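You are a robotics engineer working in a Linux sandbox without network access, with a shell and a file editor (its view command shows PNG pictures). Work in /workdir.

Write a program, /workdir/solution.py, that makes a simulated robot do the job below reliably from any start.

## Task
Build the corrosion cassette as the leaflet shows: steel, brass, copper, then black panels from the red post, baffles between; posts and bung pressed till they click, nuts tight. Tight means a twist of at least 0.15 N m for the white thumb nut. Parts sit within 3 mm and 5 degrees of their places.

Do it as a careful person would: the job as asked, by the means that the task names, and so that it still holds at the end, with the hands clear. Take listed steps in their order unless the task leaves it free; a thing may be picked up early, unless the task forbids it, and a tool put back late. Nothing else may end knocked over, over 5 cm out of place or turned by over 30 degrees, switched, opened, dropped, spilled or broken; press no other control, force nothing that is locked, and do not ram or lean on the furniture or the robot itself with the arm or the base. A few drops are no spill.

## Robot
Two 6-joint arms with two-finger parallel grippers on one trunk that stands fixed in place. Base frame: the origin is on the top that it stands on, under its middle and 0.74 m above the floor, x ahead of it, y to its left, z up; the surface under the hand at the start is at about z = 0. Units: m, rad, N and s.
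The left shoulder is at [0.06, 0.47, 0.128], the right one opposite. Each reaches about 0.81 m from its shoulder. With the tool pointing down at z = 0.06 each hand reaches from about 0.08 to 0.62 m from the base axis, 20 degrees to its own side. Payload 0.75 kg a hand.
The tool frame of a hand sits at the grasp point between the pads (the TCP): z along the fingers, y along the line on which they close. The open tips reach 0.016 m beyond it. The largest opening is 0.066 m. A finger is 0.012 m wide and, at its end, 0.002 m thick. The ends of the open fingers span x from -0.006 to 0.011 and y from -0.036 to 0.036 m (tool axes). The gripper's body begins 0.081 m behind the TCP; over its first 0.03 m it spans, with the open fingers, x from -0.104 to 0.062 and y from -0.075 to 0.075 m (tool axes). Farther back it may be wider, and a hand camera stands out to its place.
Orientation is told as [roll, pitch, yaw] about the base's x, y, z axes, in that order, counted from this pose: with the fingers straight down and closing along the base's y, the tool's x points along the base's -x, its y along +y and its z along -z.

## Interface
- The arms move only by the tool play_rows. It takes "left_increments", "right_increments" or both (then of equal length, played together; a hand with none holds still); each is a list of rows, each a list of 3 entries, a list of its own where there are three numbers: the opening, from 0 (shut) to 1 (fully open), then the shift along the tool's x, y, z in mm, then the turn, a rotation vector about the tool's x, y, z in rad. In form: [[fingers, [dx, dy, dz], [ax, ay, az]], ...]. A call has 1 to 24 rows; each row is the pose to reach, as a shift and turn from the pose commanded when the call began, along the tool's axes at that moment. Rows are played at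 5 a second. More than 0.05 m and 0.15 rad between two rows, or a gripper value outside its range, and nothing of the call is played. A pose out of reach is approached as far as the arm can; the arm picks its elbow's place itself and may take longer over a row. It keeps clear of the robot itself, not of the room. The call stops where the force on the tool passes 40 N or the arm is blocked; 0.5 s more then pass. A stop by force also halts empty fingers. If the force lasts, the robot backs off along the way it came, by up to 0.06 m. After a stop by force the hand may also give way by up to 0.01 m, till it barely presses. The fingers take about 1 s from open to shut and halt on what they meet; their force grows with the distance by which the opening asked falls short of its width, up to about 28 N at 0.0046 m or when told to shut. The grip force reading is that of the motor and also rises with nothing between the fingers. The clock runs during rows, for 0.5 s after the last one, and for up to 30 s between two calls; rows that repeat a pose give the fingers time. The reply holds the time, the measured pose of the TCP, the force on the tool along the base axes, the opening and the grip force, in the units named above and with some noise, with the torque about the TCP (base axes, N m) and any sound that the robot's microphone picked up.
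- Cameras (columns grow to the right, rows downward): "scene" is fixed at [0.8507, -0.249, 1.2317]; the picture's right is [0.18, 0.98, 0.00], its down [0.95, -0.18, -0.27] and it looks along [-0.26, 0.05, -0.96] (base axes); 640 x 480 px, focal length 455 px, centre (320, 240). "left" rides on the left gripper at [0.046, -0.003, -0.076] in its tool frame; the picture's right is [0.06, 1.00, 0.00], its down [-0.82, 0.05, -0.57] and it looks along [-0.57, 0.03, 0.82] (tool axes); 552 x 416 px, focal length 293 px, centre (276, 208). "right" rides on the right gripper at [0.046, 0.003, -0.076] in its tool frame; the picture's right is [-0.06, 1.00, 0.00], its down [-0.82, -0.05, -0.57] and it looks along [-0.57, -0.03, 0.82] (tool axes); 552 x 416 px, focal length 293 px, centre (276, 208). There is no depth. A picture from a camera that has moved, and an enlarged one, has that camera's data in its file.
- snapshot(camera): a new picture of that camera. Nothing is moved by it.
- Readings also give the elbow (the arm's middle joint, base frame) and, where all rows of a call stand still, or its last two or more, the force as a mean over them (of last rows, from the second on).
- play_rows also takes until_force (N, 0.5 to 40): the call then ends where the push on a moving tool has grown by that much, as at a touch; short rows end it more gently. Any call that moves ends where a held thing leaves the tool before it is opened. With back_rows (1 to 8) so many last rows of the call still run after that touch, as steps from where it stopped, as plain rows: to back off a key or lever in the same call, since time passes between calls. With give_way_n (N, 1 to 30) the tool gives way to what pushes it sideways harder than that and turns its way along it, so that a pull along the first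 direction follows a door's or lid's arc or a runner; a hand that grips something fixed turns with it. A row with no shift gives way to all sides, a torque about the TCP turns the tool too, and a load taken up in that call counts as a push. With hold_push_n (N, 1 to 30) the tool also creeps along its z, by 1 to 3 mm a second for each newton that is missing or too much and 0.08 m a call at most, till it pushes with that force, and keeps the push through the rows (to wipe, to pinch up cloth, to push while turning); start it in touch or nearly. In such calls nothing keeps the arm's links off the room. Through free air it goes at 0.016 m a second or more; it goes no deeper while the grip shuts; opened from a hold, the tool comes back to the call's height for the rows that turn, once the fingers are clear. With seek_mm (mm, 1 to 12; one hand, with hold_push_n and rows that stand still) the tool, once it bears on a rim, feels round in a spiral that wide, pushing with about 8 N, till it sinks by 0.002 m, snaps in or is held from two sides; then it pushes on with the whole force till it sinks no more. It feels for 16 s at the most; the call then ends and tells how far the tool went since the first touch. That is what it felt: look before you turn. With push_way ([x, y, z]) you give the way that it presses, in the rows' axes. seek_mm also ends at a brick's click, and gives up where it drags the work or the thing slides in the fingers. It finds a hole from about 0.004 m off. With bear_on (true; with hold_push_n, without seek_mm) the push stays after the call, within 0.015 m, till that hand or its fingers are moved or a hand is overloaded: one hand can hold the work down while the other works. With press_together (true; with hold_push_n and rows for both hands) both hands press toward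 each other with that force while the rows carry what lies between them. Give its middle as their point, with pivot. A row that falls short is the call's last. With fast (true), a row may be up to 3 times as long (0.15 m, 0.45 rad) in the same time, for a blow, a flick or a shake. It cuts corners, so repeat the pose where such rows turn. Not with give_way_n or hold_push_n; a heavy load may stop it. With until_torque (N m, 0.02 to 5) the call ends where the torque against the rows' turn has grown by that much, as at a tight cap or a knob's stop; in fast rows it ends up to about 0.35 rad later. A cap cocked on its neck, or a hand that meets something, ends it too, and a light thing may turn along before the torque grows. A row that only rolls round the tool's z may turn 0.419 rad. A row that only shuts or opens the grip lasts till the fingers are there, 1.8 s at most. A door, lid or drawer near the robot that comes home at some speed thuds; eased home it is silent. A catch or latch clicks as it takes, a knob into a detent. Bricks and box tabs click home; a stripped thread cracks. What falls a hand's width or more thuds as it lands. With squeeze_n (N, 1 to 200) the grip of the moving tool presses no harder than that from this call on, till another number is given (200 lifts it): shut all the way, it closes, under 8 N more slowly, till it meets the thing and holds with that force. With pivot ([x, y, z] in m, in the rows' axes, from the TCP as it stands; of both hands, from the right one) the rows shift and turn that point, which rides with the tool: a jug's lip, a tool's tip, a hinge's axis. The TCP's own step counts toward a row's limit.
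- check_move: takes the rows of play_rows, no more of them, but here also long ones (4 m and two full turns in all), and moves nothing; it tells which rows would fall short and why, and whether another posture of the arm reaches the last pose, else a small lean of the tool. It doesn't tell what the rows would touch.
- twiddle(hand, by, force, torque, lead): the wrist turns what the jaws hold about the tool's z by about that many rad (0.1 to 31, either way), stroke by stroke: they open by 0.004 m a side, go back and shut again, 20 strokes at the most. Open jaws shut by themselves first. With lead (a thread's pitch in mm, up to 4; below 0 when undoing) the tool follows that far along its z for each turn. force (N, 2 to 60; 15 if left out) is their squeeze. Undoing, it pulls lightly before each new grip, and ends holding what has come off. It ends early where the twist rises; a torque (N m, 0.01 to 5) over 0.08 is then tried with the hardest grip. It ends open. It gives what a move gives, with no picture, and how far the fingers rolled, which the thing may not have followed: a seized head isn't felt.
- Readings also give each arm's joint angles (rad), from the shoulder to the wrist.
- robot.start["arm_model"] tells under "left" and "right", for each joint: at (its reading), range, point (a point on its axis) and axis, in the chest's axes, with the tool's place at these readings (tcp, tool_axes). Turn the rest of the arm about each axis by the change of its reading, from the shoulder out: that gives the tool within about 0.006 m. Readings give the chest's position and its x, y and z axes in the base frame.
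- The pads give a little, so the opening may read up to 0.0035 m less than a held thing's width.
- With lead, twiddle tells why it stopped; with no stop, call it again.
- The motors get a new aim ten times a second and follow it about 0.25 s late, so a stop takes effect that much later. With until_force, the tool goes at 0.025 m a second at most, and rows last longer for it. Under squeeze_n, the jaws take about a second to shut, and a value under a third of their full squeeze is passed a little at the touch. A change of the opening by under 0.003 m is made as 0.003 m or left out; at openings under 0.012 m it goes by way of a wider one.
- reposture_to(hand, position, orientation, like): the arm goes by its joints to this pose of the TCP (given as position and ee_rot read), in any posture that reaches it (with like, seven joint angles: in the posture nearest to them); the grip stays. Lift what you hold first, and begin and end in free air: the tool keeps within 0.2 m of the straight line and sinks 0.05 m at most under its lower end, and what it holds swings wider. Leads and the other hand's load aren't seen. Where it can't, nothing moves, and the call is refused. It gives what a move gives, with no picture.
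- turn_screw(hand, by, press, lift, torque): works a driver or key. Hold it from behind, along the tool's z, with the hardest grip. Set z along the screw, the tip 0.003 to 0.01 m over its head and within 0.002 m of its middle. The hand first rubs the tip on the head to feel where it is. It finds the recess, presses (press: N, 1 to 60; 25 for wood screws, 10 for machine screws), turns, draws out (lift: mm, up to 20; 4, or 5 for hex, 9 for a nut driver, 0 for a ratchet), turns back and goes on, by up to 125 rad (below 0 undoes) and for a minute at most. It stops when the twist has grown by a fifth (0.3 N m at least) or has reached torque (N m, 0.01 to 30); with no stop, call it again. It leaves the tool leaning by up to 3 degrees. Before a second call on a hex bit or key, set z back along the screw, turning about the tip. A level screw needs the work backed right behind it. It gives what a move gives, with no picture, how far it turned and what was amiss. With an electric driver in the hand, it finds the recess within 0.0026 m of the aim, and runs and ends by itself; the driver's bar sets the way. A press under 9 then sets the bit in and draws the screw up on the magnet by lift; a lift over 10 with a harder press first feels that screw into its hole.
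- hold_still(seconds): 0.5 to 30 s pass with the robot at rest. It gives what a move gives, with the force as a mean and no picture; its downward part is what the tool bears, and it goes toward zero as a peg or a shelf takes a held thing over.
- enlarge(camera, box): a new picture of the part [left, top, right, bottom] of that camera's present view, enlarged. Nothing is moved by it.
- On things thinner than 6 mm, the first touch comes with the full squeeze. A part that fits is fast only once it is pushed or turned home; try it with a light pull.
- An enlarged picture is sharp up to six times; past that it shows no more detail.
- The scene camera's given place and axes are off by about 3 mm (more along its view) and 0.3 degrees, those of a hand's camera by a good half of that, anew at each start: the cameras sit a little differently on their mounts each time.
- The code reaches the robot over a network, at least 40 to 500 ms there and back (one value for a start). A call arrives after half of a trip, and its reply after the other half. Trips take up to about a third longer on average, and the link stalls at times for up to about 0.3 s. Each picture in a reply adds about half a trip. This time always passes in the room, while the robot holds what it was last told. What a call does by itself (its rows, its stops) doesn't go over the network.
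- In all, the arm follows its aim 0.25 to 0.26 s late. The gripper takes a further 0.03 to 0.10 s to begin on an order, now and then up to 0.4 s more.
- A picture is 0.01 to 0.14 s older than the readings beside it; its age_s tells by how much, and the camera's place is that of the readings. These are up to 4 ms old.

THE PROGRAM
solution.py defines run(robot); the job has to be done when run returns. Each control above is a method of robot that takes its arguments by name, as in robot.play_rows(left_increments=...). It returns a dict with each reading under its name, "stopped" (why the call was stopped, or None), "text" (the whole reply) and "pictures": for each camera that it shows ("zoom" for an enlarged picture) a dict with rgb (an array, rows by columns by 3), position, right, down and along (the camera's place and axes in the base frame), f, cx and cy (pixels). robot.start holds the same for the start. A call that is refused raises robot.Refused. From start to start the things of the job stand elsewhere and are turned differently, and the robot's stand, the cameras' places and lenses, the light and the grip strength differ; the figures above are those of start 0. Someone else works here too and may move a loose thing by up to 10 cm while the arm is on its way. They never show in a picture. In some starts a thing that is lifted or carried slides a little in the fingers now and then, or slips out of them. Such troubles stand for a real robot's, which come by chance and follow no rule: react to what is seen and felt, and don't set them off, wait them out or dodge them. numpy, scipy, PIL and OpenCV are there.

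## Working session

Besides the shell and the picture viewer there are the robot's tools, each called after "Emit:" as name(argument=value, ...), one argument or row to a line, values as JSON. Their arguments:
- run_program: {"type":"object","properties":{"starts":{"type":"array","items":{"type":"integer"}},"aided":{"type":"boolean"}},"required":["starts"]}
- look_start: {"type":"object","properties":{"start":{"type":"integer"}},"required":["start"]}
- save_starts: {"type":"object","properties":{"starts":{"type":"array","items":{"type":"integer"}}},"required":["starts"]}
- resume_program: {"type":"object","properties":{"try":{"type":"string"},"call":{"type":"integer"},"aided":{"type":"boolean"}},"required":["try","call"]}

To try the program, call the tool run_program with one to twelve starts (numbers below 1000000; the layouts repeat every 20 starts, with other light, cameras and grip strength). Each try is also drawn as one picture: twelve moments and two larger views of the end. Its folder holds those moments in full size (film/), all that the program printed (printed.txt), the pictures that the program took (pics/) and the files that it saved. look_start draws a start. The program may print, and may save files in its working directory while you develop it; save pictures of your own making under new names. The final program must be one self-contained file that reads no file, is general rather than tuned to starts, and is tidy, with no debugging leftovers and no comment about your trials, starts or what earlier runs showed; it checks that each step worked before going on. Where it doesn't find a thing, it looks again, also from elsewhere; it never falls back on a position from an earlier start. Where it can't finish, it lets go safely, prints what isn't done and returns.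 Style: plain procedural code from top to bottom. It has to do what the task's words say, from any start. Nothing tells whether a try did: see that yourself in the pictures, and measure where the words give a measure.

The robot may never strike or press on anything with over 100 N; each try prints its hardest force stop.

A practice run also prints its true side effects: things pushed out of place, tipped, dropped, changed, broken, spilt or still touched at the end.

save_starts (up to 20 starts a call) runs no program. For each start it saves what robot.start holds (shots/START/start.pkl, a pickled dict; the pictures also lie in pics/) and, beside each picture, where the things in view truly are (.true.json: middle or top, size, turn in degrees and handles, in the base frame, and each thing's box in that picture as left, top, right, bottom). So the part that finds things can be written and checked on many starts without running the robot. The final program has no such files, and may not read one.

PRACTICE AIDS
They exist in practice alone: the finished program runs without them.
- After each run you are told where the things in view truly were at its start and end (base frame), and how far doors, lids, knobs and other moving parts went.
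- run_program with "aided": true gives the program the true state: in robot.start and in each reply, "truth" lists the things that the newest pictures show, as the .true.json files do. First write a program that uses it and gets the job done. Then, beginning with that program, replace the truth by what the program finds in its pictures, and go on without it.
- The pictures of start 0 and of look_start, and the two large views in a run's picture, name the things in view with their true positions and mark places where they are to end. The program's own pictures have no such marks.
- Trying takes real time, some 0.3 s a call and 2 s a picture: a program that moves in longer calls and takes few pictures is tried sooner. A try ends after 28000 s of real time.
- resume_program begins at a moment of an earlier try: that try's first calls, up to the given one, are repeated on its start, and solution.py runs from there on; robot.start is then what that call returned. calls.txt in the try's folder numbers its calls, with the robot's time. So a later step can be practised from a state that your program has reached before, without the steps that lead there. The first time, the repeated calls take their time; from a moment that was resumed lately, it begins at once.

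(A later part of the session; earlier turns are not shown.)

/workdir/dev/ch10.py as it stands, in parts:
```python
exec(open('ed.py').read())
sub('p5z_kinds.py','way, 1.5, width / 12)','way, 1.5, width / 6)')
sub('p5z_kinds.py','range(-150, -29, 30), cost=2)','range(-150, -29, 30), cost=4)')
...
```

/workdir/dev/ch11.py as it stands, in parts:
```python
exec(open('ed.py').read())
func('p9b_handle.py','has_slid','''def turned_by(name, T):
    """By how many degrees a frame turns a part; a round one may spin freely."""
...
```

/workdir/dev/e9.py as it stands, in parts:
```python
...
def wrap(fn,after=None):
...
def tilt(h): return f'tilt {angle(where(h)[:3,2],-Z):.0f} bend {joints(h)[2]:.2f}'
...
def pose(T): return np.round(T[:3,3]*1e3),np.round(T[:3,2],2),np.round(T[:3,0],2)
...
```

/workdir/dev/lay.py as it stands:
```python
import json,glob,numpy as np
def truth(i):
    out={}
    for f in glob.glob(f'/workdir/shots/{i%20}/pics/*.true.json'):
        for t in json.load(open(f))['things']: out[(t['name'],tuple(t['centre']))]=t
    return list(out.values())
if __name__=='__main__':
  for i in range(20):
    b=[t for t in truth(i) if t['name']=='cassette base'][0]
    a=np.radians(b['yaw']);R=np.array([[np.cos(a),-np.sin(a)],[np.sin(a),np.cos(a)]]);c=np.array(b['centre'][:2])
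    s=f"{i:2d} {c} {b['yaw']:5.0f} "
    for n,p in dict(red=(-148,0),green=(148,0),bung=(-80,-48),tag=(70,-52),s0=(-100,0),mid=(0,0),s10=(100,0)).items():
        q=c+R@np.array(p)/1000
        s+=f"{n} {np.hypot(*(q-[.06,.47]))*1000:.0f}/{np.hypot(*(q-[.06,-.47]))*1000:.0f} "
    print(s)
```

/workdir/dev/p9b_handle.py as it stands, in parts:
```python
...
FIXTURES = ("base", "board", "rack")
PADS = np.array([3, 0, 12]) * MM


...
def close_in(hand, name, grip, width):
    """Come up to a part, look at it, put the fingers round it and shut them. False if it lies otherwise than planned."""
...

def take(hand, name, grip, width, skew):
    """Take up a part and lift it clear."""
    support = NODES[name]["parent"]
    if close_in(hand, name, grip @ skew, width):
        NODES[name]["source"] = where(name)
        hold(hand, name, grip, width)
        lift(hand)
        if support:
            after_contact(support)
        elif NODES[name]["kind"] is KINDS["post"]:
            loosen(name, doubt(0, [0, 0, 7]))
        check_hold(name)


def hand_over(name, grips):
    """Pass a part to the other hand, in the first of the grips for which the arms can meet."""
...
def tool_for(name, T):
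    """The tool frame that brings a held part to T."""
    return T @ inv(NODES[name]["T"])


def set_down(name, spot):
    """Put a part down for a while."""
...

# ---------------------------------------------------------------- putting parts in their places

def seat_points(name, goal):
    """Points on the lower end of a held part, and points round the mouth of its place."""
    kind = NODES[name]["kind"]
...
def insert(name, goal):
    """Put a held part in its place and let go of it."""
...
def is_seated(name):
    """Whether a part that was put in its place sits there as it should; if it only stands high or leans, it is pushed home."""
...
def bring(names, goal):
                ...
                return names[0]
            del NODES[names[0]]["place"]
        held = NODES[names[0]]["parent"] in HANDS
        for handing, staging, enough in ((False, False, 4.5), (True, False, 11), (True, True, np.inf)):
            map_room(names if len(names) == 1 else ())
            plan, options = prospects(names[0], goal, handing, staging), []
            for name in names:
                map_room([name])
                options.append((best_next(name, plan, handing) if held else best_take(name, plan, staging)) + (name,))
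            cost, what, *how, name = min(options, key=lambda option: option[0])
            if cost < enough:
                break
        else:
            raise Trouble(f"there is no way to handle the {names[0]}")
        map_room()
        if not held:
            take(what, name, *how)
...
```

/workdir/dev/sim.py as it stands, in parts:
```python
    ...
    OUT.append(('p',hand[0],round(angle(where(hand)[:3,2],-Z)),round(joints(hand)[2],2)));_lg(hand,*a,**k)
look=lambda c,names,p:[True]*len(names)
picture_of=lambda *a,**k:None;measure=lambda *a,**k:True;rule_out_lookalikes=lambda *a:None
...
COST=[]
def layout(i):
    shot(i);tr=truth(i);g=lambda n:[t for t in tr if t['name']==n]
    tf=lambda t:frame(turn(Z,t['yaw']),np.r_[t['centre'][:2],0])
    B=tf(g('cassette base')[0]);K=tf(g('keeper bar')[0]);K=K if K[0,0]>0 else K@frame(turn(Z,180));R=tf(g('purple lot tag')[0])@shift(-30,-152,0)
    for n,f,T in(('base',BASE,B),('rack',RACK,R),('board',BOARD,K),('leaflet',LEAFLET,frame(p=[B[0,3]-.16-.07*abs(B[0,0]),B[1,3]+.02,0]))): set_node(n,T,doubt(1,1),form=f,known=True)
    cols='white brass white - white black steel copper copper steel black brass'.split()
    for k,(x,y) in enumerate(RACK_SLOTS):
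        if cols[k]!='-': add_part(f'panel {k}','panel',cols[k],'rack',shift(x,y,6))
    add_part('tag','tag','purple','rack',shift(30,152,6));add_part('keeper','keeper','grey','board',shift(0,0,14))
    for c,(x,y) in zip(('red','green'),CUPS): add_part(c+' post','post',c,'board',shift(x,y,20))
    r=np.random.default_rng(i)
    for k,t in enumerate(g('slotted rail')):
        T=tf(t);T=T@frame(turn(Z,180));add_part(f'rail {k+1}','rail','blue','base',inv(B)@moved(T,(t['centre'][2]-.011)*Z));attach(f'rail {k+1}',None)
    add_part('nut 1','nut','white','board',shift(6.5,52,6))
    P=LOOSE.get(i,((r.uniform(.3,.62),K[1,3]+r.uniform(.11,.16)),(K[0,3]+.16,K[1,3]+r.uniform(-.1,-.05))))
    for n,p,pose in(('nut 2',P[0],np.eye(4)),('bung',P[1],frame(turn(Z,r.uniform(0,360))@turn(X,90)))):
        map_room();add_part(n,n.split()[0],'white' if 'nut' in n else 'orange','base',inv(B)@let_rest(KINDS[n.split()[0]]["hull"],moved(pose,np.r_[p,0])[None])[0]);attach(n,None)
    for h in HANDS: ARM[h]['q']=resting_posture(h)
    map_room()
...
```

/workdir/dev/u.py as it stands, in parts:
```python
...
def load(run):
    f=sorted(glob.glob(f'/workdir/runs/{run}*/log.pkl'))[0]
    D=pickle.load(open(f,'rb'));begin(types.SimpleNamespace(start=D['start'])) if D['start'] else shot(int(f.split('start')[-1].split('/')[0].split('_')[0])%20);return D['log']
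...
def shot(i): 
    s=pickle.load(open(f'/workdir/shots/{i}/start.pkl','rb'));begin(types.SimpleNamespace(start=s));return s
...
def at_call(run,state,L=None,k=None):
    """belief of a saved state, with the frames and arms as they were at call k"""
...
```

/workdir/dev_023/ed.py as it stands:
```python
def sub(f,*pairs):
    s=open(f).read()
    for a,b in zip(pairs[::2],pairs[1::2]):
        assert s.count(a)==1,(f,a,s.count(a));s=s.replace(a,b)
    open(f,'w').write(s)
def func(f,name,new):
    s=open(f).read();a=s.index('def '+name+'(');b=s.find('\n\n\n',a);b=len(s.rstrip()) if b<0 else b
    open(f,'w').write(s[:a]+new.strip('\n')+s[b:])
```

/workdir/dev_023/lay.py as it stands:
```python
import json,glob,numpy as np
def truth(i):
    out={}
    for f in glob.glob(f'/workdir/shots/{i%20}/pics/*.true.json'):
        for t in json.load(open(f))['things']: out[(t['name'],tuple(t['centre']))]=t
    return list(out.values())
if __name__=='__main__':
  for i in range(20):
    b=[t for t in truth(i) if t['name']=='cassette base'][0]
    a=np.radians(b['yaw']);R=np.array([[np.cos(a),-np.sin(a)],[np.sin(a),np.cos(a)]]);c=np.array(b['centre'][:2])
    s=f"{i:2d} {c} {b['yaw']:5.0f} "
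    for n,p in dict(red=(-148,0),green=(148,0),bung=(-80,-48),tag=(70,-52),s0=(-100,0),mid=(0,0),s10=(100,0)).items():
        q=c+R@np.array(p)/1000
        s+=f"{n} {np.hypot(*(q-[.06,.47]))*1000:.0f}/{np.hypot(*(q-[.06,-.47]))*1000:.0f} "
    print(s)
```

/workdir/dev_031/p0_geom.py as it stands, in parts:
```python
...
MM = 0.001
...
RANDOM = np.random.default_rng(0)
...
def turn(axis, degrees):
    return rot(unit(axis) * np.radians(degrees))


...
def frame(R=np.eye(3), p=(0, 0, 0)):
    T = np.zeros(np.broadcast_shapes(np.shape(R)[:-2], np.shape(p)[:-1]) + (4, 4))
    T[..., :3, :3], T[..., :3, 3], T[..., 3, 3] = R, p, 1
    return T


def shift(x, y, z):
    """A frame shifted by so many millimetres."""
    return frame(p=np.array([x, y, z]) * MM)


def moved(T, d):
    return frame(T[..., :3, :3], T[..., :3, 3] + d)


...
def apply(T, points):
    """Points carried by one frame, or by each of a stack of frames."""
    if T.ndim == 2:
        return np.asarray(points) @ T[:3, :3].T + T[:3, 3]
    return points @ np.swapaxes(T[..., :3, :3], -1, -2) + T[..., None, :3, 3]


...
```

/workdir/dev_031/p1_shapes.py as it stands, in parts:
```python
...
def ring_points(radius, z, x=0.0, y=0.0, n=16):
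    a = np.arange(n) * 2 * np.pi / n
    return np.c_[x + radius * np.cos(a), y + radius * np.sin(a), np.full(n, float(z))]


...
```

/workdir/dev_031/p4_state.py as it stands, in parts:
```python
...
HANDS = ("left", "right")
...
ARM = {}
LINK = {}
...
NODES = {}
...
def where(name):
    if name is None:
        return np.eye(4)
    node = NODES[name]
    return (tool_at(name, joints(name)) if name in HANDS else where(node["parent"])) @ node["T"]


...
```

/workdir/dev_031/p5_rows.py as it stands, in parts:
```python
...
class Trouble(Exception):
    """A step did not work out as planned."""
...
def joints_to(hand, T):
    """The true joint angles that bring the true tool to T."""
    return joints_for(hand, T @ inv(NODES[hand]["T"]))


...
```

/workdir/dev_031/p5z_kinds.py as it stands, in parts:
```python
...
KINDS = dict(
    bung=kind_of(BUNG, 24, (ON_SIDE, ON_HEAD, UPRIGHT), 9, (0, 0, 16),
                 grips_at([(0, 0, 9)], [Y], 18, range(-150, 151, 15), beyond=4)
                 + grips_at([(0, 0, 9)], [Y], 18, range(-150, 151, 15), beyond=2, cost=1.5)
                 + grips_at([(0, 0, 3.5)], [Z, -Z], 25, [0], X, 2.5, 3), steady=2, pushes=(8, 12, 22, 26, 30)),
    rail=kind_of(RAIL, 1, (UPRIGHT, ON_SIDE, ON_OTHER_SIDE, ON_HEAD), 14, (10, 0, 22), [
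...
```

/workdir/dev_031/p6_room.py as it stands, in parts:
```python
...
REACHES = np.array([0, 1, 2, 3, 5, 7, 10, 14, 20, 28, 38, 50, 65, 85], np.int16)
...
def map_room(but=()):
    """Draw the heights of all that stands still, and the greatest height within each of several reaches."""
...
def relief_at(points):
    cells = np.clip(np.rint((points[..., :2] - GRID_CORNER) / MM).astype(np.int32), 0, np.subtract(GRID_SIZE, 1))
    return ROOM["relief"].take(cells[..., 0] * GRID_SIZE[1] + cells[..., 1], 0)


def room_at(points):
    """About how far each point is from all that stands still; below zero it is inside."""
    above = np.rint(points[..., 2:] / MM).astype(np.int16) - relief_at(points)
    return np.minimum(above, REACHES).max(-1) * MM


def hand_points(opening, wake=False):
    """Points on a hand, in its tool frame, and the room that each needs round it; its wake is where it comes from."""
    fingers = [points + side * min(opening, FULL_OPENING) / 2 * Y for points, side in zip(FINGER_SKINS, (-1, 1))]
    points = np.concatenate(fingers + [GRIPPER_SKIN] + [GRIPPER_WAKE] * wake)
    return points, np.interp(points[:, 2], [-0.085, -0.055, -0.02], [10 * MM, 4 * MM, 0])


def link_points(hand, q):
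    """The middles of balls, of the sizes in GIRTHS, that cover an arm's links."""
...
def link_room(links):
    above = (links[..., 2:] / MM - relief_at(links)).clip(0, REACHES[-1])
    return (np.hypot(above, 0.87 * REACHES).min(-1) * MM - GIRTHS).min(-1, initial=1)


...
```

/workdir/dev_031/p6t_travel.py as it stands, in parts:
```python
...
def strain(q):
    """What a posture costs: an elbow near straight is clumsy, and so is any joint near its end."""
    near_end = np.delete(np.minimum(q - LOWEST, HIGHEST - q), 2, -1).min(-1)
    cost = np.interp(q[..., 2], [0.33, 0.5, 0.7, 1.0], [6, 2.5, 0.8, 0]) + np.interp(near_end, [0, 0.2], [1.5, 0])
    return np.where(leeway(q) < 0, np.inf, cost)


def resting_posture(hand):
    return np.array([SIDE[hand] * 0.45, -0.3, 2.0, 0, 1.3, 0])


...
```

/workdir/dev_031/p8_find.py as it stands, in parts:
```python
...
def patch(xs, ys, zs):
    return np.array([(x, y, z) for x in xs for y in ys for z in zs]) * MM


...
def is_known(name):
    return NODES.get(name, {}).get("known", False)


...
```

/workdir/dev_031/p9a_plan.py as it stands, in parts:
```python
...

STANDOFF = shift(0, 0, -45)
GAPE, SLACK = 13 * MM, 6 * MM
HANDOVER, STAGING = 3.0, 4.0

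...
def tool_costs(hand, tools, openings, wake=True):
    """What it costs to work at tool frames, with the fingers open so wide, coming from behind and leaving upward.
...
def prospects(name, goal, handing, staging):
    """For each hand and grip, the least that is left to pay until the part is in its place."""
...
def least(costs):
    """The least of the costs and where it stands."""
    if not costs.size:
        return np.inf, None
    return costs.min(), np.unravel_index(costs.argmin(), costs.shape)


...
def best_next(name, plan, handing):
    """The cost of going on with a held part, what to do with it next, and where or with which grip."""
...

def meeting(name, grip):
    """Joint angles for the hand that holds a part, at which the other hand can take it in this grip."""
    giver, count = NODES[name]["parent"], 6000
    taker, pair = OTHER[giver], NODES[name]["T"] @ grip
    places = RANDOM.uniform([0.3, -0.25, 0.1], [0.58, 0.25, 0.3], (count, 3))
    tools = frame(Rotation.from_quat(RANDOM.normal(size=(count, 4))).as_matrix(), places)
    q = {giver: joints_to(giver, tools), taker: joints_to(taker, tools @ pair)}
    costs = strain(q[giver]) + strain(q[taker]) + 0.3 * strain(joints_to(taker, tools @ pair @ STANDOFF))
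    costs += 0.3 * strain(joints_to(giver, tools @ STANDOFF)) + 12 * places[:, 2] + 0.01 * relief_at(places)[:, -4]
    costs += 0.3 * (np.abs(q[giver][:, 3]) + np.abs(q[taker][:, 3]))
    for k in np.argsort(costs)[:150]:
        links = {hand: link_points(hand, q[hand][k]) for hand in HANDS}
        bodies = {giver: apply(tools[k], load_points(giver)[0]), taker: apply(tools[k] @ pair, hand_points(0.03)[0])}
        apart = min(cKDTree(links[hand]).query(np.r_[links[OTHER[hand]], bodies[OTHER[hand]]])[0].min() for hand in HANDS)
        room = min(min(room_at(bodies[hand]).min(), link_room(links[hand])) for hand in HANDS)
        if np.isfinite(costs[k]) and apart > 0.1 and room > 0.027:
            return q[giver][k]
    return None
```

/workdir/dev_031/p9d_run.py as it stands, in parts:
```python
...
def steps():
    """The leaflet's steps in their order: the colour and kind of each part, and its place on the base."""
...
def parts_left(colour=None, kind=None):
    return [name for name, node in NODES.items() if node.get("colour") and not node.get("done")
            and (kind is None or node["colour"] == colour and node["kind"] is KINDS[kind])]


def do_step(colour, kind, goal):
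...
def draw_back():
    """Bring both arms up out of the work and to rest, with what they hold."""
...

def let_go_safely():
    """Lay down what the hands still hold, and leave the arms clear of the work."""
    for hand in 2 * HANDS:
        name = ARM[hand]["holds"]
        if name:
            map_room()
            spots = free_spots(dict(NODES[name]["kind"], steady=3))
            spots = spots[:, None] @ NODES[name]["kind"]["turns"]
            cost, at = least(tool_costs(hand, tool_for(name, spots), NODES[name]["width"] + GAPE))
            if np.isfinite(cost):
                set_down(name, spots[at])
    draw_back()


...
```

```bash
cd /workdir/dev; python3 - <<'EOF'
exec(open('ed.py').read())
func('p9a_plan.py','best_take','''
def met_askew(name, grips, degrees):
    """Tool frames turned off the grips, so that the pads have to tip a bar square, or swing a round part that lies on its side."""
    if NODES[name]["kind"]["size"] > 0.1:
        return grips @ shift(0, 0, 10) @ frame(turn(X, degrees)) @ shift(0, 0, -10 - abs(degrees) / 7)
    pads = grips @ frame(p=PADS)
    return frame(turn(where(name)[2, :3], degrees) @ pads[..., :3, :3], pads[..., :3, 3]) @ frame(p=-PADS)


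def best_take(name, plan, askew):
    """The cost, hand, grip and width with which to take up a part, and the tool frame in which it is met."""
    kind, options = NODES[name]["kind"], []
    grips = kind["turns"][:, None] @ kind["grips"]
    yields = kind["size"] > 0.1 or len(kind["turns"]) > 2 and abs(where(name)[2, 2]) < 0.5
    for degrees in (0, -12, 12, -22, 22) if askew and yields else [0]:
        met = met_askew(name, grips, degrees)
        for hand in HANDS:
            costs = tool_costs(hand, where(name) @ met, kind["widths"] + GAPE) + plan["left"][hand]
            cost, at = least(costs + RANDOM.uniform(0, 0.01 + NODES[name].get("misses", 0), costs.shape))
            options.append((cost + abs(degrees) / 5, hand, grips[at], kind["widths"][at[1]], met[at]))
    return min(options, key=lambda option: option[0])
''')
sub('p9a_plan.py','STANDOFF = shift(0, 0, -45)\n','STANDOFF = shift(0, 0, -45)\nPADS = np.array([3, 0, 12]) * MM\n')
sub('p9b_handle.py','PADS = np.array([3, 0, 12]) * MM\n','','def take(hand, name, grip, width, skew):','def take(hand, name, grip, width, met):','close_in(hand, name, grip @ skew, width)','close_in(hand, name, met, width)')
sub('p5z_kinds.py','[Z, -Z], 25, [0], X, 2.5, 3)','[Z, -Z], 25, (-5, 0, 5), X, 2.5, 3)')
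sub('sim.py','look=lambda c,names,p:','look=lambda c,names,p,cf=():','''def layout(i):
''','''def layout(i):
    f=pickle.load(open('/workdir/dev/states.pkl','rb'))[i];shot(i)
    at_call(f.split('/')[3],f.split('/')[4][:-4]);LINK['reply']=pickle.load(open(f,'rb'))['reply']
    for n,v in NODES.items(): v.pop('done',None)
    for h in HANDS: ARM[h]['q']=resting_posture(h)
    map_room()
def layout_old(i):
''')
EOF
grep -n "skew" p*.py e9.py; cat e9.py | head -60; time python3 sim.py 13 bung,nut
```

```text
p9a_plan.py:101:def met_askew(name, grips, degrees):
p9a_plan.py:109:def best_take(name, plan, askew):
p9a_plan.py:114:    for degrees in (0, -12, 12, -22, 22) if askew and yields else [0]:
p9a_plan.py:115:        met = met_askew(name, grips, degrees)


def brief(x):
    if isinstance(x,np.ndarray): return ''
    if isinstance(x,(float,np.floating)): return round(float(x),4)
    return x if isinstance(x,(str,int,bool,range,type(None),np.bool_)) else ''
def wrap(fn,after=None):
    f=globals()[fn]
    def g(*a,**k):
        say('>',fn,*[brief(x) for x in a])
        try: r=f(*a,**k)
        except Trouble as e:
            if not getattr(e,'said',0): say('TROUBLE',e);e.said=1;print(len(LOG),'trouble:',e)
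            raise
        except Exception as e:
            if not getattr(e,'said',0): say('ERROR',traceback.format_exc()[-700:]);e.said=1;print(len(LOG),'error:',repr(e))
            raise
        if after: say('<',fn,brief(r),*after(r,*a))
        return r
    globals()[fn]=g
def offs(n,g):
    o,t=offset_of(n,g);return np.round(o*1e3,1),round(t,1)
def tilt(h): return f'tilt {angle(where(h)[:3,2],-Z):.0f} bend {joints(h)[2]:.2f}'
wrap('close_in',lambda r,h,n,g,w:(tilt(h),'w',ARM[h]['width']*1e3,np.round(step_of(inv(where(h))@where(n)@g)[:3]*1e3,1)))
wrap('hand_over');wrap('set_down');wrap('screw_down');wrap('find_loose',lambda r,n,v:(np.round(where(n)[:3,3]*1e3),np.round(where(n)[:3,2],2)))
wrap('lower',lambda r,n,g,a:(*offs(n,g),tilt(NODES[n]['parent'])))
wrap('insert',lambda r,n,g:offs(n,g));wrap('push_home',lambda r,n,f:offs(n,NODES[n]['place']))
wrap('bear_down',lambda r,h,p,f:(LINK['clicks'],));wrap('twist_taken',lambda r,*a:())
wrap('rule_out_lookalikes',lambda r,n,v:(np.round(where(n)[:3,3]*1e3),np.round(where(n)[:3,2],2),round(heading(where(n)[:3,0]))))
def pose(T): return np.round(T[:3,3]*1e3),np.round(T[:3,2],2),np.round(T[:3,0],2)
wrap('take',lambda r,h,n,*a:(tilt(h),np.round(NODES[n]['T'][:3,3]*1e3,1)));wrap('draw_back');wrap('find_roll',lambda r,n,v:pose(where(n)))
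wrap('search_round',lambda r,n,v,p:(np.round(p.mean(0)*1e3),r[0],*pose(r[1]),[(round(f[0],2),f[1]) for f in FITS[:4]]))
wrap('find_again',lambda r,n,v:(is_known(n),));wrap('find_fallen',lambda r,n,v:(is_known(n),*pose(where(n))));wrap('let_go_safely');wrap('parts_amiss',lambda r:(r,));wrap('set_fixture',lambda r,n,*a:pose(where(n)) if n in NODES else ())
_bf=best_fallen
def best_fallen(name,views):
    r=_bf(name,views);LOG[-1]['fallen']=dict(name=name,T=r[1],score=r[0],eye=views[0]['T']);return r
_bs=best_stroke
def best_stroke(s):
    r=_bs(s);say('stroke',r[0],round(angle(r[1][:3,2],-Z)),r[2],r[3]);return r
_sw=sweep
def sweep(hand,name,grip,first,last,*a,**k):
    r=_sw(hand,name,grip,first,last,*a,**k)
    if last<first: say('  sweep',first,last,LINK['reply'][hand+'_wrist_torque'][2],round(NODES[name]['T'][2,3]*1e3-99,1))
    return r
_do=do_step
def do_step(colour,kind,goal):
    k=[i for i,s in enumerate(ALL) if np.allclose(s[2],goal)][0]
    say('STEP',k,colour,kind,'t',LINK['reply']['time_s'],'real',round(time.time()-T0));snap_state(f'b{k}_{len(LOG)}');save_txt()
    _do(colour,kind,goal)
_again=take_stock_again
def take_stock_again():
    snap_state(f'm_{len(LOG)}');_again()
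def save_txt(): open('log.txt','w').write('\n'.join(TXT)+'\n')
wrap('do_step');wrap('take_stock_again')
ALL=steps()
if TODO: steps=lambda:[ALL[k] for k in TODO]
if STATE:
    begin=restore
    take_stock=(lambda:take_stock_again()) if MISHAP else lambda:None
_run=runTraceback (most recent call last):
  File "/workdir/dev/sim.py", line 64, in <module>
    try: do_step(*st)
         ~~~~~~~^^^^^
  File "/workdir/dev/p9d_run.py", line 26, in do_step
    name = bring(names, moved(goal, THREAD * Z) if kind == "nut" else goal)
  File "/workdir/dev/p9b_handle.py", line 416, in bring
    insert(name, goal @ how[0])
    ~~~~~~^^^^^^^^^^^^^^^^^^^^^
  File "/workdir/dev/p9b_handle.py", line 327, in insert
    let_go(hand, "base", SLACK)
    ~~~~~~^^^^^^^^^^^^^^^^^^^^^
  File "/workdir/dev/sim.py", line 19, in let_go
    OUT.append(('p',hand[0],round(angle(where(hand)[:3,2],-Z)),round(joints(hand)[2],2)));_lg(hand,*a,**k)
                                                                                          ~~~^^^^^^^^^^^^^
  File "/workdir/dev/p9b_handle.py", line 42, in let_go
    set_fingers(hand, NODES[name]["width"] + gap)
                      ~~~~~^^^^^^
KeyError: None

real	0m25.735s
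user	0m24.739s
sys	0m0.558s
```

```bash
cd /workdir/dev; cat > d15.py <<'EOF'
src=open('sim.py').read().split("if __name__")[0]
exec(src)
layout(13);OUT=[]
try: do_step(*steps()[0])
except Exception as e: traceback.print_exc()
print(OUT, {h:ARM[h]['holds'] for h in HANDS},NODES['bung']['parent'])
EOF
time python3 d15.py 2>&1 | tail -12
```

```text
Traceback (most recent call last):
  File "/workdir/dev/d15.py", line 4, in <module>
    try: do_step(*steps()[0])
         ~~~~~~~^^^^^^^^^^^^^
  File "/workdir/dev/p9d_run.py", line 26, in do_step
    name = bring(names, moved(goal, THREAD * Z) if kind == "nut" else goal)
  File "/workdir/dev/p9b_handle.py", line 407, in bring
    raise Trouble(f"there is no way to handle the {names[0]}")
Trouble: there is no way to handle the bung
[] {'left': None, 'right': None} None
real	0m21.099s
user	0m20.079s
sys	0m0.623s
```

```bash
cd /workdir/dev; cat > d15.py <<'EOF'
src=open('sim.py').read().split("if __name__")[0]
exec(src)
layout(13);OUT=[]
name='bung';kind=KINDS['bung'];map_room([name]);hand='left'
grips=kind['turns'][:,None]@kind['grips']
plan=prospects(name,steps()[0][2],True,True)
print('left',plan['left']['left'][-8:],plan['left']['left'][:42].min())
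for deg in (0,-12,12,-22,22):
    tools=where(name)@met_askew(name,grips,deg)
    q=joints_to(hand,tools);st=strain(q);tilt=np.degrees(np.arccos(-tools[...,2,2]))
    c=tool_costs(hand,tools,kind['widths']+GAPE)
    print('deg',deg,c.min())
    rows=[]
    for idx in np.argwhere(np.isfinite(st)&(tilt<70)):
        idx=tuple(idx)
        pts,needs=hand_points(kind['widths'][idx[-1]]+GAPE,True)
        room=room_at(apply(tools[idx],pts))-needs
        room=np.maximum(room, room / (1 + 0.26 * needs / MM))
        k=room.argmin()
        rows.append((room.min(),f"{idx[1]} tilt {tilt[idx]:.0f} z {tools[idx][:3,2]} bend {q[idx][2]:.2f} room {room.min()*1000:.1f} {pts[k]*1000} {apply(tools[idx],pts[k])*1000} {strain(joints_to(hand,moved(tools[idx],0.04*Z))):.1f} {link_room(link_points(hand,q[idx])):.3f} c {c[idx]:.1f}"))
    for r in sorted(rows)[::-1][:4]: print('  ',r[1])
EOF
time python3 d15.py 2>&1 | tail -32
```

```text
left [15.45 16.45 12.33 12.53 12.33 12.1  12.16 12.09] 4.2787101757358945
deg 0 inf
   44 tilt 55 z [ 0.8  -0.18 -0.57] bend 0.48 room -8.0 [ 15.9  -35.14 -14.9 ] [650.96  35.18  15.83] 4.3 0.027 c inf
   43 tilt 60 z [ 0.85 -0.19 -0.5 ] bend 0.59 room -11.0 [ 15.9  -35.14 -14.9 ] [650.57  35.18  13.14] 2.4 0.028 c inf
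   45 tilt 55 z [ 0.8  -0.18 -0.57] bend 0.52 room -12.8 [-104.  -24.  -94.] [546.37 115.98 -17.97] 3.2 0.028 c inf
   35 tilt 53 z [ 0.5  -0.63 -0.59] bend 0.50 room -13.0 [-14.58 -29.43 -15.88] [644.71  77.58  12.49] 3.7 0.045 c inf
deg -12 inf
   46 tilt 45 z [ 0.64 -0.3  -0.71] bend 0.34 room -6.9 [-117.    -10.29 -117.  ] [529.87 143.62  15.82] inf 0.042 c inf
   42 tilt 50 z [ 0.69 -0.33 -0.64] bend 0.47 room -7.0 [ 15.2  -33.97 -12.32] [649.13  43.18  17.33] 4.6 0.044 c inf
   44 tilt 55 z [ 0.74 -0.35 -0.57] bend 0.61 room -10.0 [ 14.5  -32.8   -9.75] [651.37  43.34  13.96] 2.3 0.045 c inf
   47 tilt 50 z [ 0.69 -0.33 -0.64] bend 0.53 room -11.4 [-117.    -10.29 -117.  ] [529.71 143.12   0.37] 3.1 0.045 c inf
deg 12 inf
   34 tilt 62 z [ 0.51 -0.72 -0.48] bend 0.62 room -14.0 [-14.58 -29.43 -15.88] [644.87  77.28  11.42] 2.0 0.045 c inf
   13 tilt 62 z [ 0.51 -0.72 -0.48] bend 0.61 room -14.0 [-15.57 -32.5  -18.33] [641.66  76.66   9.98] 2.2 0.045 c inf
   28 tilt 62 z [ 0.51 -0.72 -0.48] bend 0.61 room -15.4 [  6.9   38.66 -30.35] [637.82  96.93   4.64] 2.1 0.043 c inf
   7 tilt 62 z [ 0.51 -0.72 -0.48] bend 0.59 room -17.0 [  6.9   38.66 -30.35] [638.51  95.31   3.69] 2.3 0.042 c inf
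deg -22 inf
   42 tilt 50 z [ 0.63 -0.44 -0.64] bend 0.50 room -8.0 [ 14.5  -32.8   -9.75] [648.82  49.65  16.18] 4.0 0.045 c inf
   44 tilt 55 z [ 0.67 -0.47 -0.57] bend 0.64 room -10.0 [ 14.5  -32.8   -9.75] [648.41  49.81  13.96] 2.4 0.045 c inf
   25 tilt 45 z [ 0.58 -0.41 -0.71] bend 0.36 room -11.1 [ 18.39  35.8  -24.06] [636.94  84.27  10.86] inf 0.045 c inf
   4 tilt 45 z [ 0.58 -0.41 -0.71] bend 0.34 room -12.9 [ 18.39  35.8  -24.06] [638.32  83.94   9.45] inf 0.045 c inf
deg 22 inf
   34 tilt 54 z [ 0.48 -0.65 -0.59] bend 0.47 room -13.5 [ 21.5 -41.  -35.5] [635.34 107.73   5.72] 4.6 0.045 c inf
   13 tilt 54 z [ 0.48 -0.65 -0.59] bend 0.45 room -14.2 [ 21.5 -41.  -35.5] [635.75 106.16   4.54] 4.9 0.045 c inf
   28 tilt 54 z [ 0.48 -0.65 -0.59] bend 0.48 room -17.6 [-22.5  41.  -35.5] [636.92 112.91   1.28] 4.2 0.045 c inf
   7 tilt 54 z [ 0.48 -0.65 -0.59] bend 0.47 room -18.3 [-22.5  41.  -35.5] [637.32 111.34   0.1 ] 4.5 0.045 c inf
real	0m21.900s
user	0m21.327s
sys	0m0.402s
```

```bash
cd /workdir; ls pics | head -40
```

```text
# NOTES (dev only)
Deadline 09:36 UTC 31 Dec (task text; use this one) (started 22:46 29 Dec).
a.png
all.png
all1.png
b.png
c.png
d140.png
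d146.png
d152.png
d157.png
f1.png
f140.png
f152.png
f157.png
f2.png
leaf.png
```

```bash
cd /workdir/dev; sed -i "s/map_room(\[name\]);hand/map_room([name,'rail 1']);hand/" d15.py; time python3 d15.py 2>&1 | tail -32; grep -n "def ring_points" -A4 p1_shapes.py; grep -n "free_spots\|steady" p*.py
```

```text
left [15.45 16.45 12.33 12.53 12.33 12.1  12.16 12.09] 4.2787101757358945
deg 0 inf
   44 tilt 55 z [ 0.8  -0.18 -0.57] bend 0.48 room -3.3 [  62.   11. -107.] [560.52 101.35  29.23] 4.3 0.027 c inf
   26 tilt 48 z [ 0.61 -0.41 -0.67] bend 0.48 room -4.0 [-1.7 15.5 16. ] [681.34  73.89  -4.46] 4.4 0.045 c inf
   36 tilt 48 z [ 0.61 -0.41 -0.67] bend 0.47 room -5.0 [  8.2  -18.77  13.42] [677.67  75.8   -5.15] 4.8 0.045 c inf
   5 tilt 48 z [ 0.61 -0.41 -0.67] bend 0.46 room -6.0 [-1.7 15.5 16. ] [682.56  73.07  -5.81] 4.9 0.045 c inf
deg -12 11.799509297100933
   42 tilt 50 z [ 0.69 -0.33 -0.64] bend 0.47 room -0.3 [  62.  -11. -107.] [564.59 106.07  41.41] 4.6 0.044 c 11.8
   44 tilt 55 z [ 0.74 -0.35 -0.57] bend 0.61 room -2.8 [  62.  -11. -107.] [562.33 106.64  29.94] 2.3 0.045 c inf
   26 tilt 48 z [ 0.51 -0.53 -0.67] bend 0.39 room -4.0 [-1.7 15.5 16. ] [682.4   75.16  -4.46] 6.9 0.045 c inf
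   25 tilt 45 z [ 0.64 -0.3  -0.71] bend 0.35 room -4.0 [-1.7 15.5 16. ] [682.04  76.09  -3.68] inf 0.044 c inf
deg 12 inf
   26 tilt 48 z [ 0.69 -0.28 -0.67] bend 0.45 room -4.0 [-1.7 15.5 16. ] [680.55  72.43  -4.46] 5.3 0.043 c inf
   36 tilt 48 z [ 0.69 -0.28 -0.67] bend 0.40 room -5.0 [  8.2  -18.77  13.42] [676.57  73.53  -5.15] 6.6 0.042 c inf
   5 tilt 48 z [ 0.69 -0.28 -0.67] bend 0.43 room -6.0 [-1.7 15.5 16. ] [681.78  71.6   -5.81] 5.9 0.043 c inf
   35 tilt 53 z [ 0.62 -0.52 -0.59] bend 0.62 room -6.0 [  8.2  -18.77  13.42] [677.6   73.08  -6.07] 2.1 0.045 c inf
deg -22 7.042521390096315
   42 tilt 50 z [ 0.63 -0.44 -0.64] bend 0.50 room 3.0 [ 7.5 19.  16. ] [697.47  79.05   3.37] 4.0 0.045 c 7.0
   44 tilt 55 z [ 0.67 -0.47 -0.57] bend 0.64 room 0.0 [  62.  -11. -107.] [571.72 127.6   29.94] 2.4 0.045 c inf
   37 tilt 45 z [ 0.58 -0.41 -0.71] bend 0.36 room -4.0 [  7.5 -15.5  16. ] [683.26  76.81  -3.67] inf 0.045 c inf
   25 tilt 45 z [ 0.58 -0.41 -0.71] bend 0.36 room -4.0 [-1.7 15.5 16. ] [683.37  76.98  -3.68] inf 0.045 c inf
deg 22 inf
   34 tilt 54 z [ 0.48 -0.65 -0.59] bend 0.47 room -4.0 [  8.2  -18.77  13.42] [674.68  69.88  -3.51] 4.6 0.045 c inf
   13 tilt 54 z [ 0.48 -0.65 -0.59] bend 0.45 room -5.0 [  8.2  -18.77  13.42] [675.08  68.31  -4.69] 4.9 0.045 c inf
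   28 tilt 54 z [ 0.48 -0.65 -0.59] bend 0.48 room -5.6 [-111.43   24.   -107.14] [636.97 228.22  -4.42] 4.2 0.045 c inf
   35 tilt 53 z [ 0.7  -0.4  -0.59] bend 0.63 room -6.0 [  8.2  -18.77  13.42] [677.2   71.2   -6.07] 2.2 0.045 c inf
24:def ring_points(radius, z, x=0.0, y=0.0, n=16):
25-    a = np.arange(n) * 2 * np.pi / n
26-    return np.c_[x + radius * np.cos(a), y + radius * np.sin(a), np.full(n, float(z))]
27-
28-
p5z_kinds.py:22:def kind_of(form, symmetry, rolls, depth, crown, grips, drop=0, steady=0, pushes=(), flips=()):
p5z_kinds.py:23:    """A kind of part. It may lie in any of the rolls and can be set down in the first few, as many as are steady.
p5z_kinds.py:38:                depth=depth * MM, crown=shift(*crown), drop=drop * MM, steady=steady, pushes=pushes, clicks=bool(pushes),
p5z_kinds.py:49:                 + grips_at([(0, 0, 3.5)], [Z, -Z], 25, (-5, 0, 5), X, 2.5, 3), steady=2, pushes=(8, 12, 22, 26, 30)),
p5z_kinds.py:70:                grips_at([(0, 0, 14.5)], [Y], 27.4, range(-180, 180, 15), beyond=6), steady=3),
p9a_plan.py:56:def free_spots(kind):
p9a_plan.py:57:    """Flat, empty places that both arms come near, with the part set down on them in each steady way."""
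p9a_plan.py:68:    poses = [frame(turn(Z, yaw)) @ pose for pose in kind["rests"][:kind["steady"]]
p9a_plan.py:80:    spots = free_spots(kind) if staging and kind["steady"] else np.zeros((0, 4, 4))
p9d_run.py:74:            spots = free_spots(dict(NODES[name]["kind"], steady=3))
real	0m21.820s
user	0m21.105s
sys	0m0.398s
```

```bash
cd /workdir/dev; python3 - <<'EOF'
exec(open('ed.py').read())
func('p9a_plan.py','free_spots','''
def free_spots(kind, ways, hands=HANDS):
    """Flat, empty places that the hands reach with ease, with a part set down on them in each of its first ways to lie."""
    points = patch(range(240, 660, 10), range(-600, 601, 10), [0])
    relief = relief_at(points)
    around = relief_at(points[:, None] + ring_points(0.026, 0))[..., 0]
    points[:, 2] = relief[:, 0] * MM
    flat = (relief[:, REACHES == 28][:, 0] <= relief[:, 0] + 1) & (around.min(1) >= relief[:, 0] - 1) & (relief[:, 0] < 22)
    far = np.max([np.abs(np.linalg.norm(points - ARM[hand]["shoulder"], axis=1) - 0.35) for hand in hands], 0)
    order = np.argsort(far + 0.0004 * (relief[:, -3:] - relief[:, :1]).mean(1))
    points, spots = points[order[flat[order]]], []
    ground = cKDTree(points)
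    for T in [frame(turn(Z, yaw)) @ pose for pose in kind["rests"][:ways]
              for yaw in (range(0, 360, 20) if abs(pose[2, 2]) < 0.5 or kind["size"] > 0.1 else [0])]:
        T = moved(T, -apply(T, kind["middle"]) * [1, 1, 0] - apply(T, kind["hull"])[:, 2].min() * Z)
        footprint, chosen = apply(T, kind["hull"]) * [1, 1, 0], np.zeros((0, 3))
        for point in points:
            if (len(chosen) < 10 and (np.linalg.norm(chosen - point, axis=1) > 0.055).all()
                    and ground.query(point + footprint)[0].max() < 0.02):
                chosen = np.r_[chosen, [point]]
        spots += [moved(T, point) for point in chosen]
    return np.array(spots).reshape(-1, 4, 4)
''')
sub('p9a_plan.py','spots = free_spots(kind) if staging and kind["steady"] else np.zeros((0, 4, 4))','spots = free_spots(kind, kind["steady"] * staging)')
sub('p9b_handle.py','''

# ---------------------------------------------------------------- putting parts in their places
''','''

def lay_aside(name, other):
    """Set a held part down well away from another thing, upright if it can be."""
    hand, kind = NODES[name]["parent"], NODES[name]["kind"]
    map_room()
    spots = free_spots(kind, 3, [hand])[:, None] @ kind["turns"]
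    apart = np.linalg.norm(spots[..., :3, 3] - where(other)[:3, 3], axis=-1).clip(0, 0.3)
    cost, at = least(tool_costs(hand, tool_for(name, spots), NODES[name]["width"] + GAPE) - 2 * spots[..., 2, 2] - 10 * apart)
    if not np.isfinite(cost):
        raise Trouble(f"there is no place to lay the {name}")
    set_down(name, spots[at])


def take_hindrance(name, plan):
    """Take up the loose part, if there is one, that keeps the hands from this one."""
    loose = [other for other in parts_left() if is_known(other) and NODES[other]["parent"] is None and other != name]
    for other in sorted(loose, key=lambda other: np.linalg.norm((where(other) - where(name))[:3, 3]))[:3]:
        map_room([name, other])
        if np.isfinite(best_take(name, plan, True)[0]):
            map_room([other])
            cost, hand, *how = best_take(other, dict(left=dict.fromkeys(HANDS, NODES[other]["kind"]["costs"])), True)
            if np.isfinite(cost):
                map_room()
                take(hand, other, *how)
                return True
    return False


# ---------------------------------------------------------------- putting parts in their places
''')
func('p9b_handle.py','bring','''
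def next_move(names, goal):
    """The cheapest thing to do next with one of these parts; the simple ways are weighed first."""
    held = NODES[names[0]]["parent"] in HANDS
    for handing, staging, enough in ((False, False, 4.5), (True, False, 11), (True, True, np.inf)):
        map_room(names if len(names) == 1 else ())
        plan, options = prospects(names[0], goal, handing, staging), []
        for name in names:
            map_room([name])
            options.append((best_next(name, plan, handing) if held else best_take(name, plan, staging)) + (name,))
        cost, what, *how, name = min(options, key=lambda option: option[0])
        if cost < enough:
            return (name, what, how) if held else (name, "take", [what, *how])
    for name in () if held else names:
        hindrance = find_hindrance(name, plan)
        if hindrance:
            return hindrance[0], "take", hindrance[1]
    raise Trouble(f"there is no way to handle the {names[0]}")


def bring(names, goal):
    """Bring one of these parts to a place on the base, and tell which."""
    for _ in range(14):
        names = [name for name in names if NODES[name]["parent"] in HANDS or "place" in NODES[name]] or names
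        if "place" in NODES[names[0]]:
            if is_seated(names[0]):
                return names[0]
            del NODES[names[0]]["place"]
        others = [arm["holds"] for arm in ARM.values() if arm["holds"] not in (None, *names)]
        if others:
            lay_aside(others[0], names[0])
            continue
        name, what, how = next_move(names, goal)
        map_room()
        if what == "take":
            take(name, *how)
        elif what == "hand over":
            hand_over(name, *how)
        elif what == "set down":
            set_down(name, *how)
        else:
            insert(name, goal @ how[0])
    raise Trouble(f"the {names[0]} does not get to its place")
''')
# move the hindrance search to the planning section
s=open('p9b_handle.py').read();a=s.index('def take_hindrance');b=s.index('\n\n\n',a)
open('p9b_handle.py','w').write(s[:a]+s[b+3:])
s=open('p9b_handle.py').read();a=s.index('def next_move');b=s.index('\n\n\n',a);nm=s[a:b]
open('p9b_handle.py','w').write(s[:a]+s[b+3:])
sub('p9b_handle.py','def take(hand, name, grip, width, met):','def take(name, hand, grip, width, met):')
sub('p9a_plan.py','def meeting(name, grip):','''def hindrance_to(name, plan):
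    """The loose part, if there is one, that keeps the hands from this one, and how to take it up."""
    loose = [other for other in parts_left() if is_known(other) and NODES[other]["parent"] is None and other != name]
    for other in sorted(loose, key=lambda other: np.linalg.norm((where(other) - where(name))[:3, 3]))[:3]:
        map_room([name, other])
        if np.isfinite(best_take(name, plan, True)[0]):
            map_room([other])
            cost, *how = best_take(other, dict(left=dict.fromkeys(HANDS, NODES[other]["kind"]["costs"])), True)
            if np.isfinite(cost):
                return other, how
    return None, None


'''+nm.replace('''        hindrance = find_hindrance(name, plan)
        if hindrance:
            return hindrance[0], "take", hindrance[1]
''','''        other, how = hindrance_to(name, plan)
        if other:
            return other, "take", how
''')+'''


def meeting(name, grip):''')
func('p9d_run.py','let_go_safely','''
def let_go_safely():
    """Lay down what the hands still hold, and leave the arms clear of the work."""
    for hand in 2 * HANDS:
        if ARM[hand]["holds"]:
            lay_aside(ARM[hand]["holds"], "base")
    draw_back()
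''')
sub('e9.py',"wrap('take',lambda r,h,n,*a:","wrap('lay_aside');wrap('hindrance_to',lambda r,*a:(r[0],));wrap('take',lambda r,n,h,*a:")
EOF
sed -n '/^def hindrance_to/,/^def meeting/p' p9a_plan.py; grep -n "take(" e*.py x*.py sim.py | head; time python3 sim.py 13 bung,rail,nut
```

```text
def hindrance_to(name, plan):
    """The loose part, if there is one, that keeps the hands from this one, and how to take it up."""
    loose = [other for other in parts_left() if is_known(other) and NODES[other]["parent"] is None and other != name]
    for other in sorted(loose, key=lambda other: np.linalg.norm((where(other) - where(name))[:3, 3]))[:3]:
        map_room([name, other])
        if np.isfinite(best_take(name, plan, True)[0]):
            map_room([other])
            cost, *how = best_take(other, dict(left=dict.fromkeys(HANDS, NODES[other]["kind"]["costs"])), True)
            if np.isfinite(cost):
                return other, how
    return None, None


def next_move(names, goal):
    """The cheapest thing to do next with one of these parts; the simple ways are weighed first."""
    held = NODES[names[0]]["parent"] in HANDS
    for handing, staging, enough in ((False, False, 4.5), (True, False, 11), (True, True, np.inf)):
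        map_room(names if len(names) == 1 else ())
        plan, options = prospects(names[0], goal, handing, staging), []
        for name in names:
            map_room([name])
            options.append((best_next(name, plan, handing) if held else best_take(name, plan, staging)) + (name,))
        cost, what, *how, name = min(options, key=lambda option: option[0])
        if cost < enough:
            return (name, what, how) if held else (name, "take", [what, *how])
    for name in () if held else names:
        other, how = hindrance_to(name, plan)
        if other:
            return other, "take", how
    raise Trouble(f"there is no way to handle the {names[0]}")


def meeting(name, grip):
x6.py:7:    cost,hand,*how=best_take(name,plan,True);map_room()
x6.py:9:    before=where(name);take(hand,name,*how)
x7.py:6:def take(hand,name,*how):
sim.py:28:def best_take(*a):Traceback (most recent call last):
  File "/workdir/dev/sim.py", line 64, in <module>
    try: do_step(*st)
         ~~~~~~~^^^^^
  File "/workdir/dev/p9d_run.py", line 26, in do_step
    name = bring(names, moved(goal, THREAD * Z) if kind == "nut" else goal)
  File "/workdir/dev/p9b_handle.py", line 421, in bring
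    insert(name, goal @ how[0])
    ~~~~~~^^^^^^^^^^^^^^^^^^^^^
  File "/workdir/dev/p9b_handle.py", line 339, in insert
    let_go(hand, "base", SLACK)
    ~~~~~~^^^^^^^^^^^^^^^^^^^^^
  File "/workdir/dev/sim.py", line 19, in let_go
    OUT.append(('p',hand[0],round(angle(where(hand)[:3,2],-Z)),round(joints(hand)[2],2)));_lg(hand,*a,**k)
                                                                                          ~~~^^^^^^^^^^^^^
  File "/workdir/dev/p9b_handle.py", line 42, in let_go
    set_fingers(hand, NODES[name]["width"] + gap)
                      ~~~~~^^^^^^
KeyError: None

real	0m50.158s
user	0m48.787s
sys	0m0.922s
```

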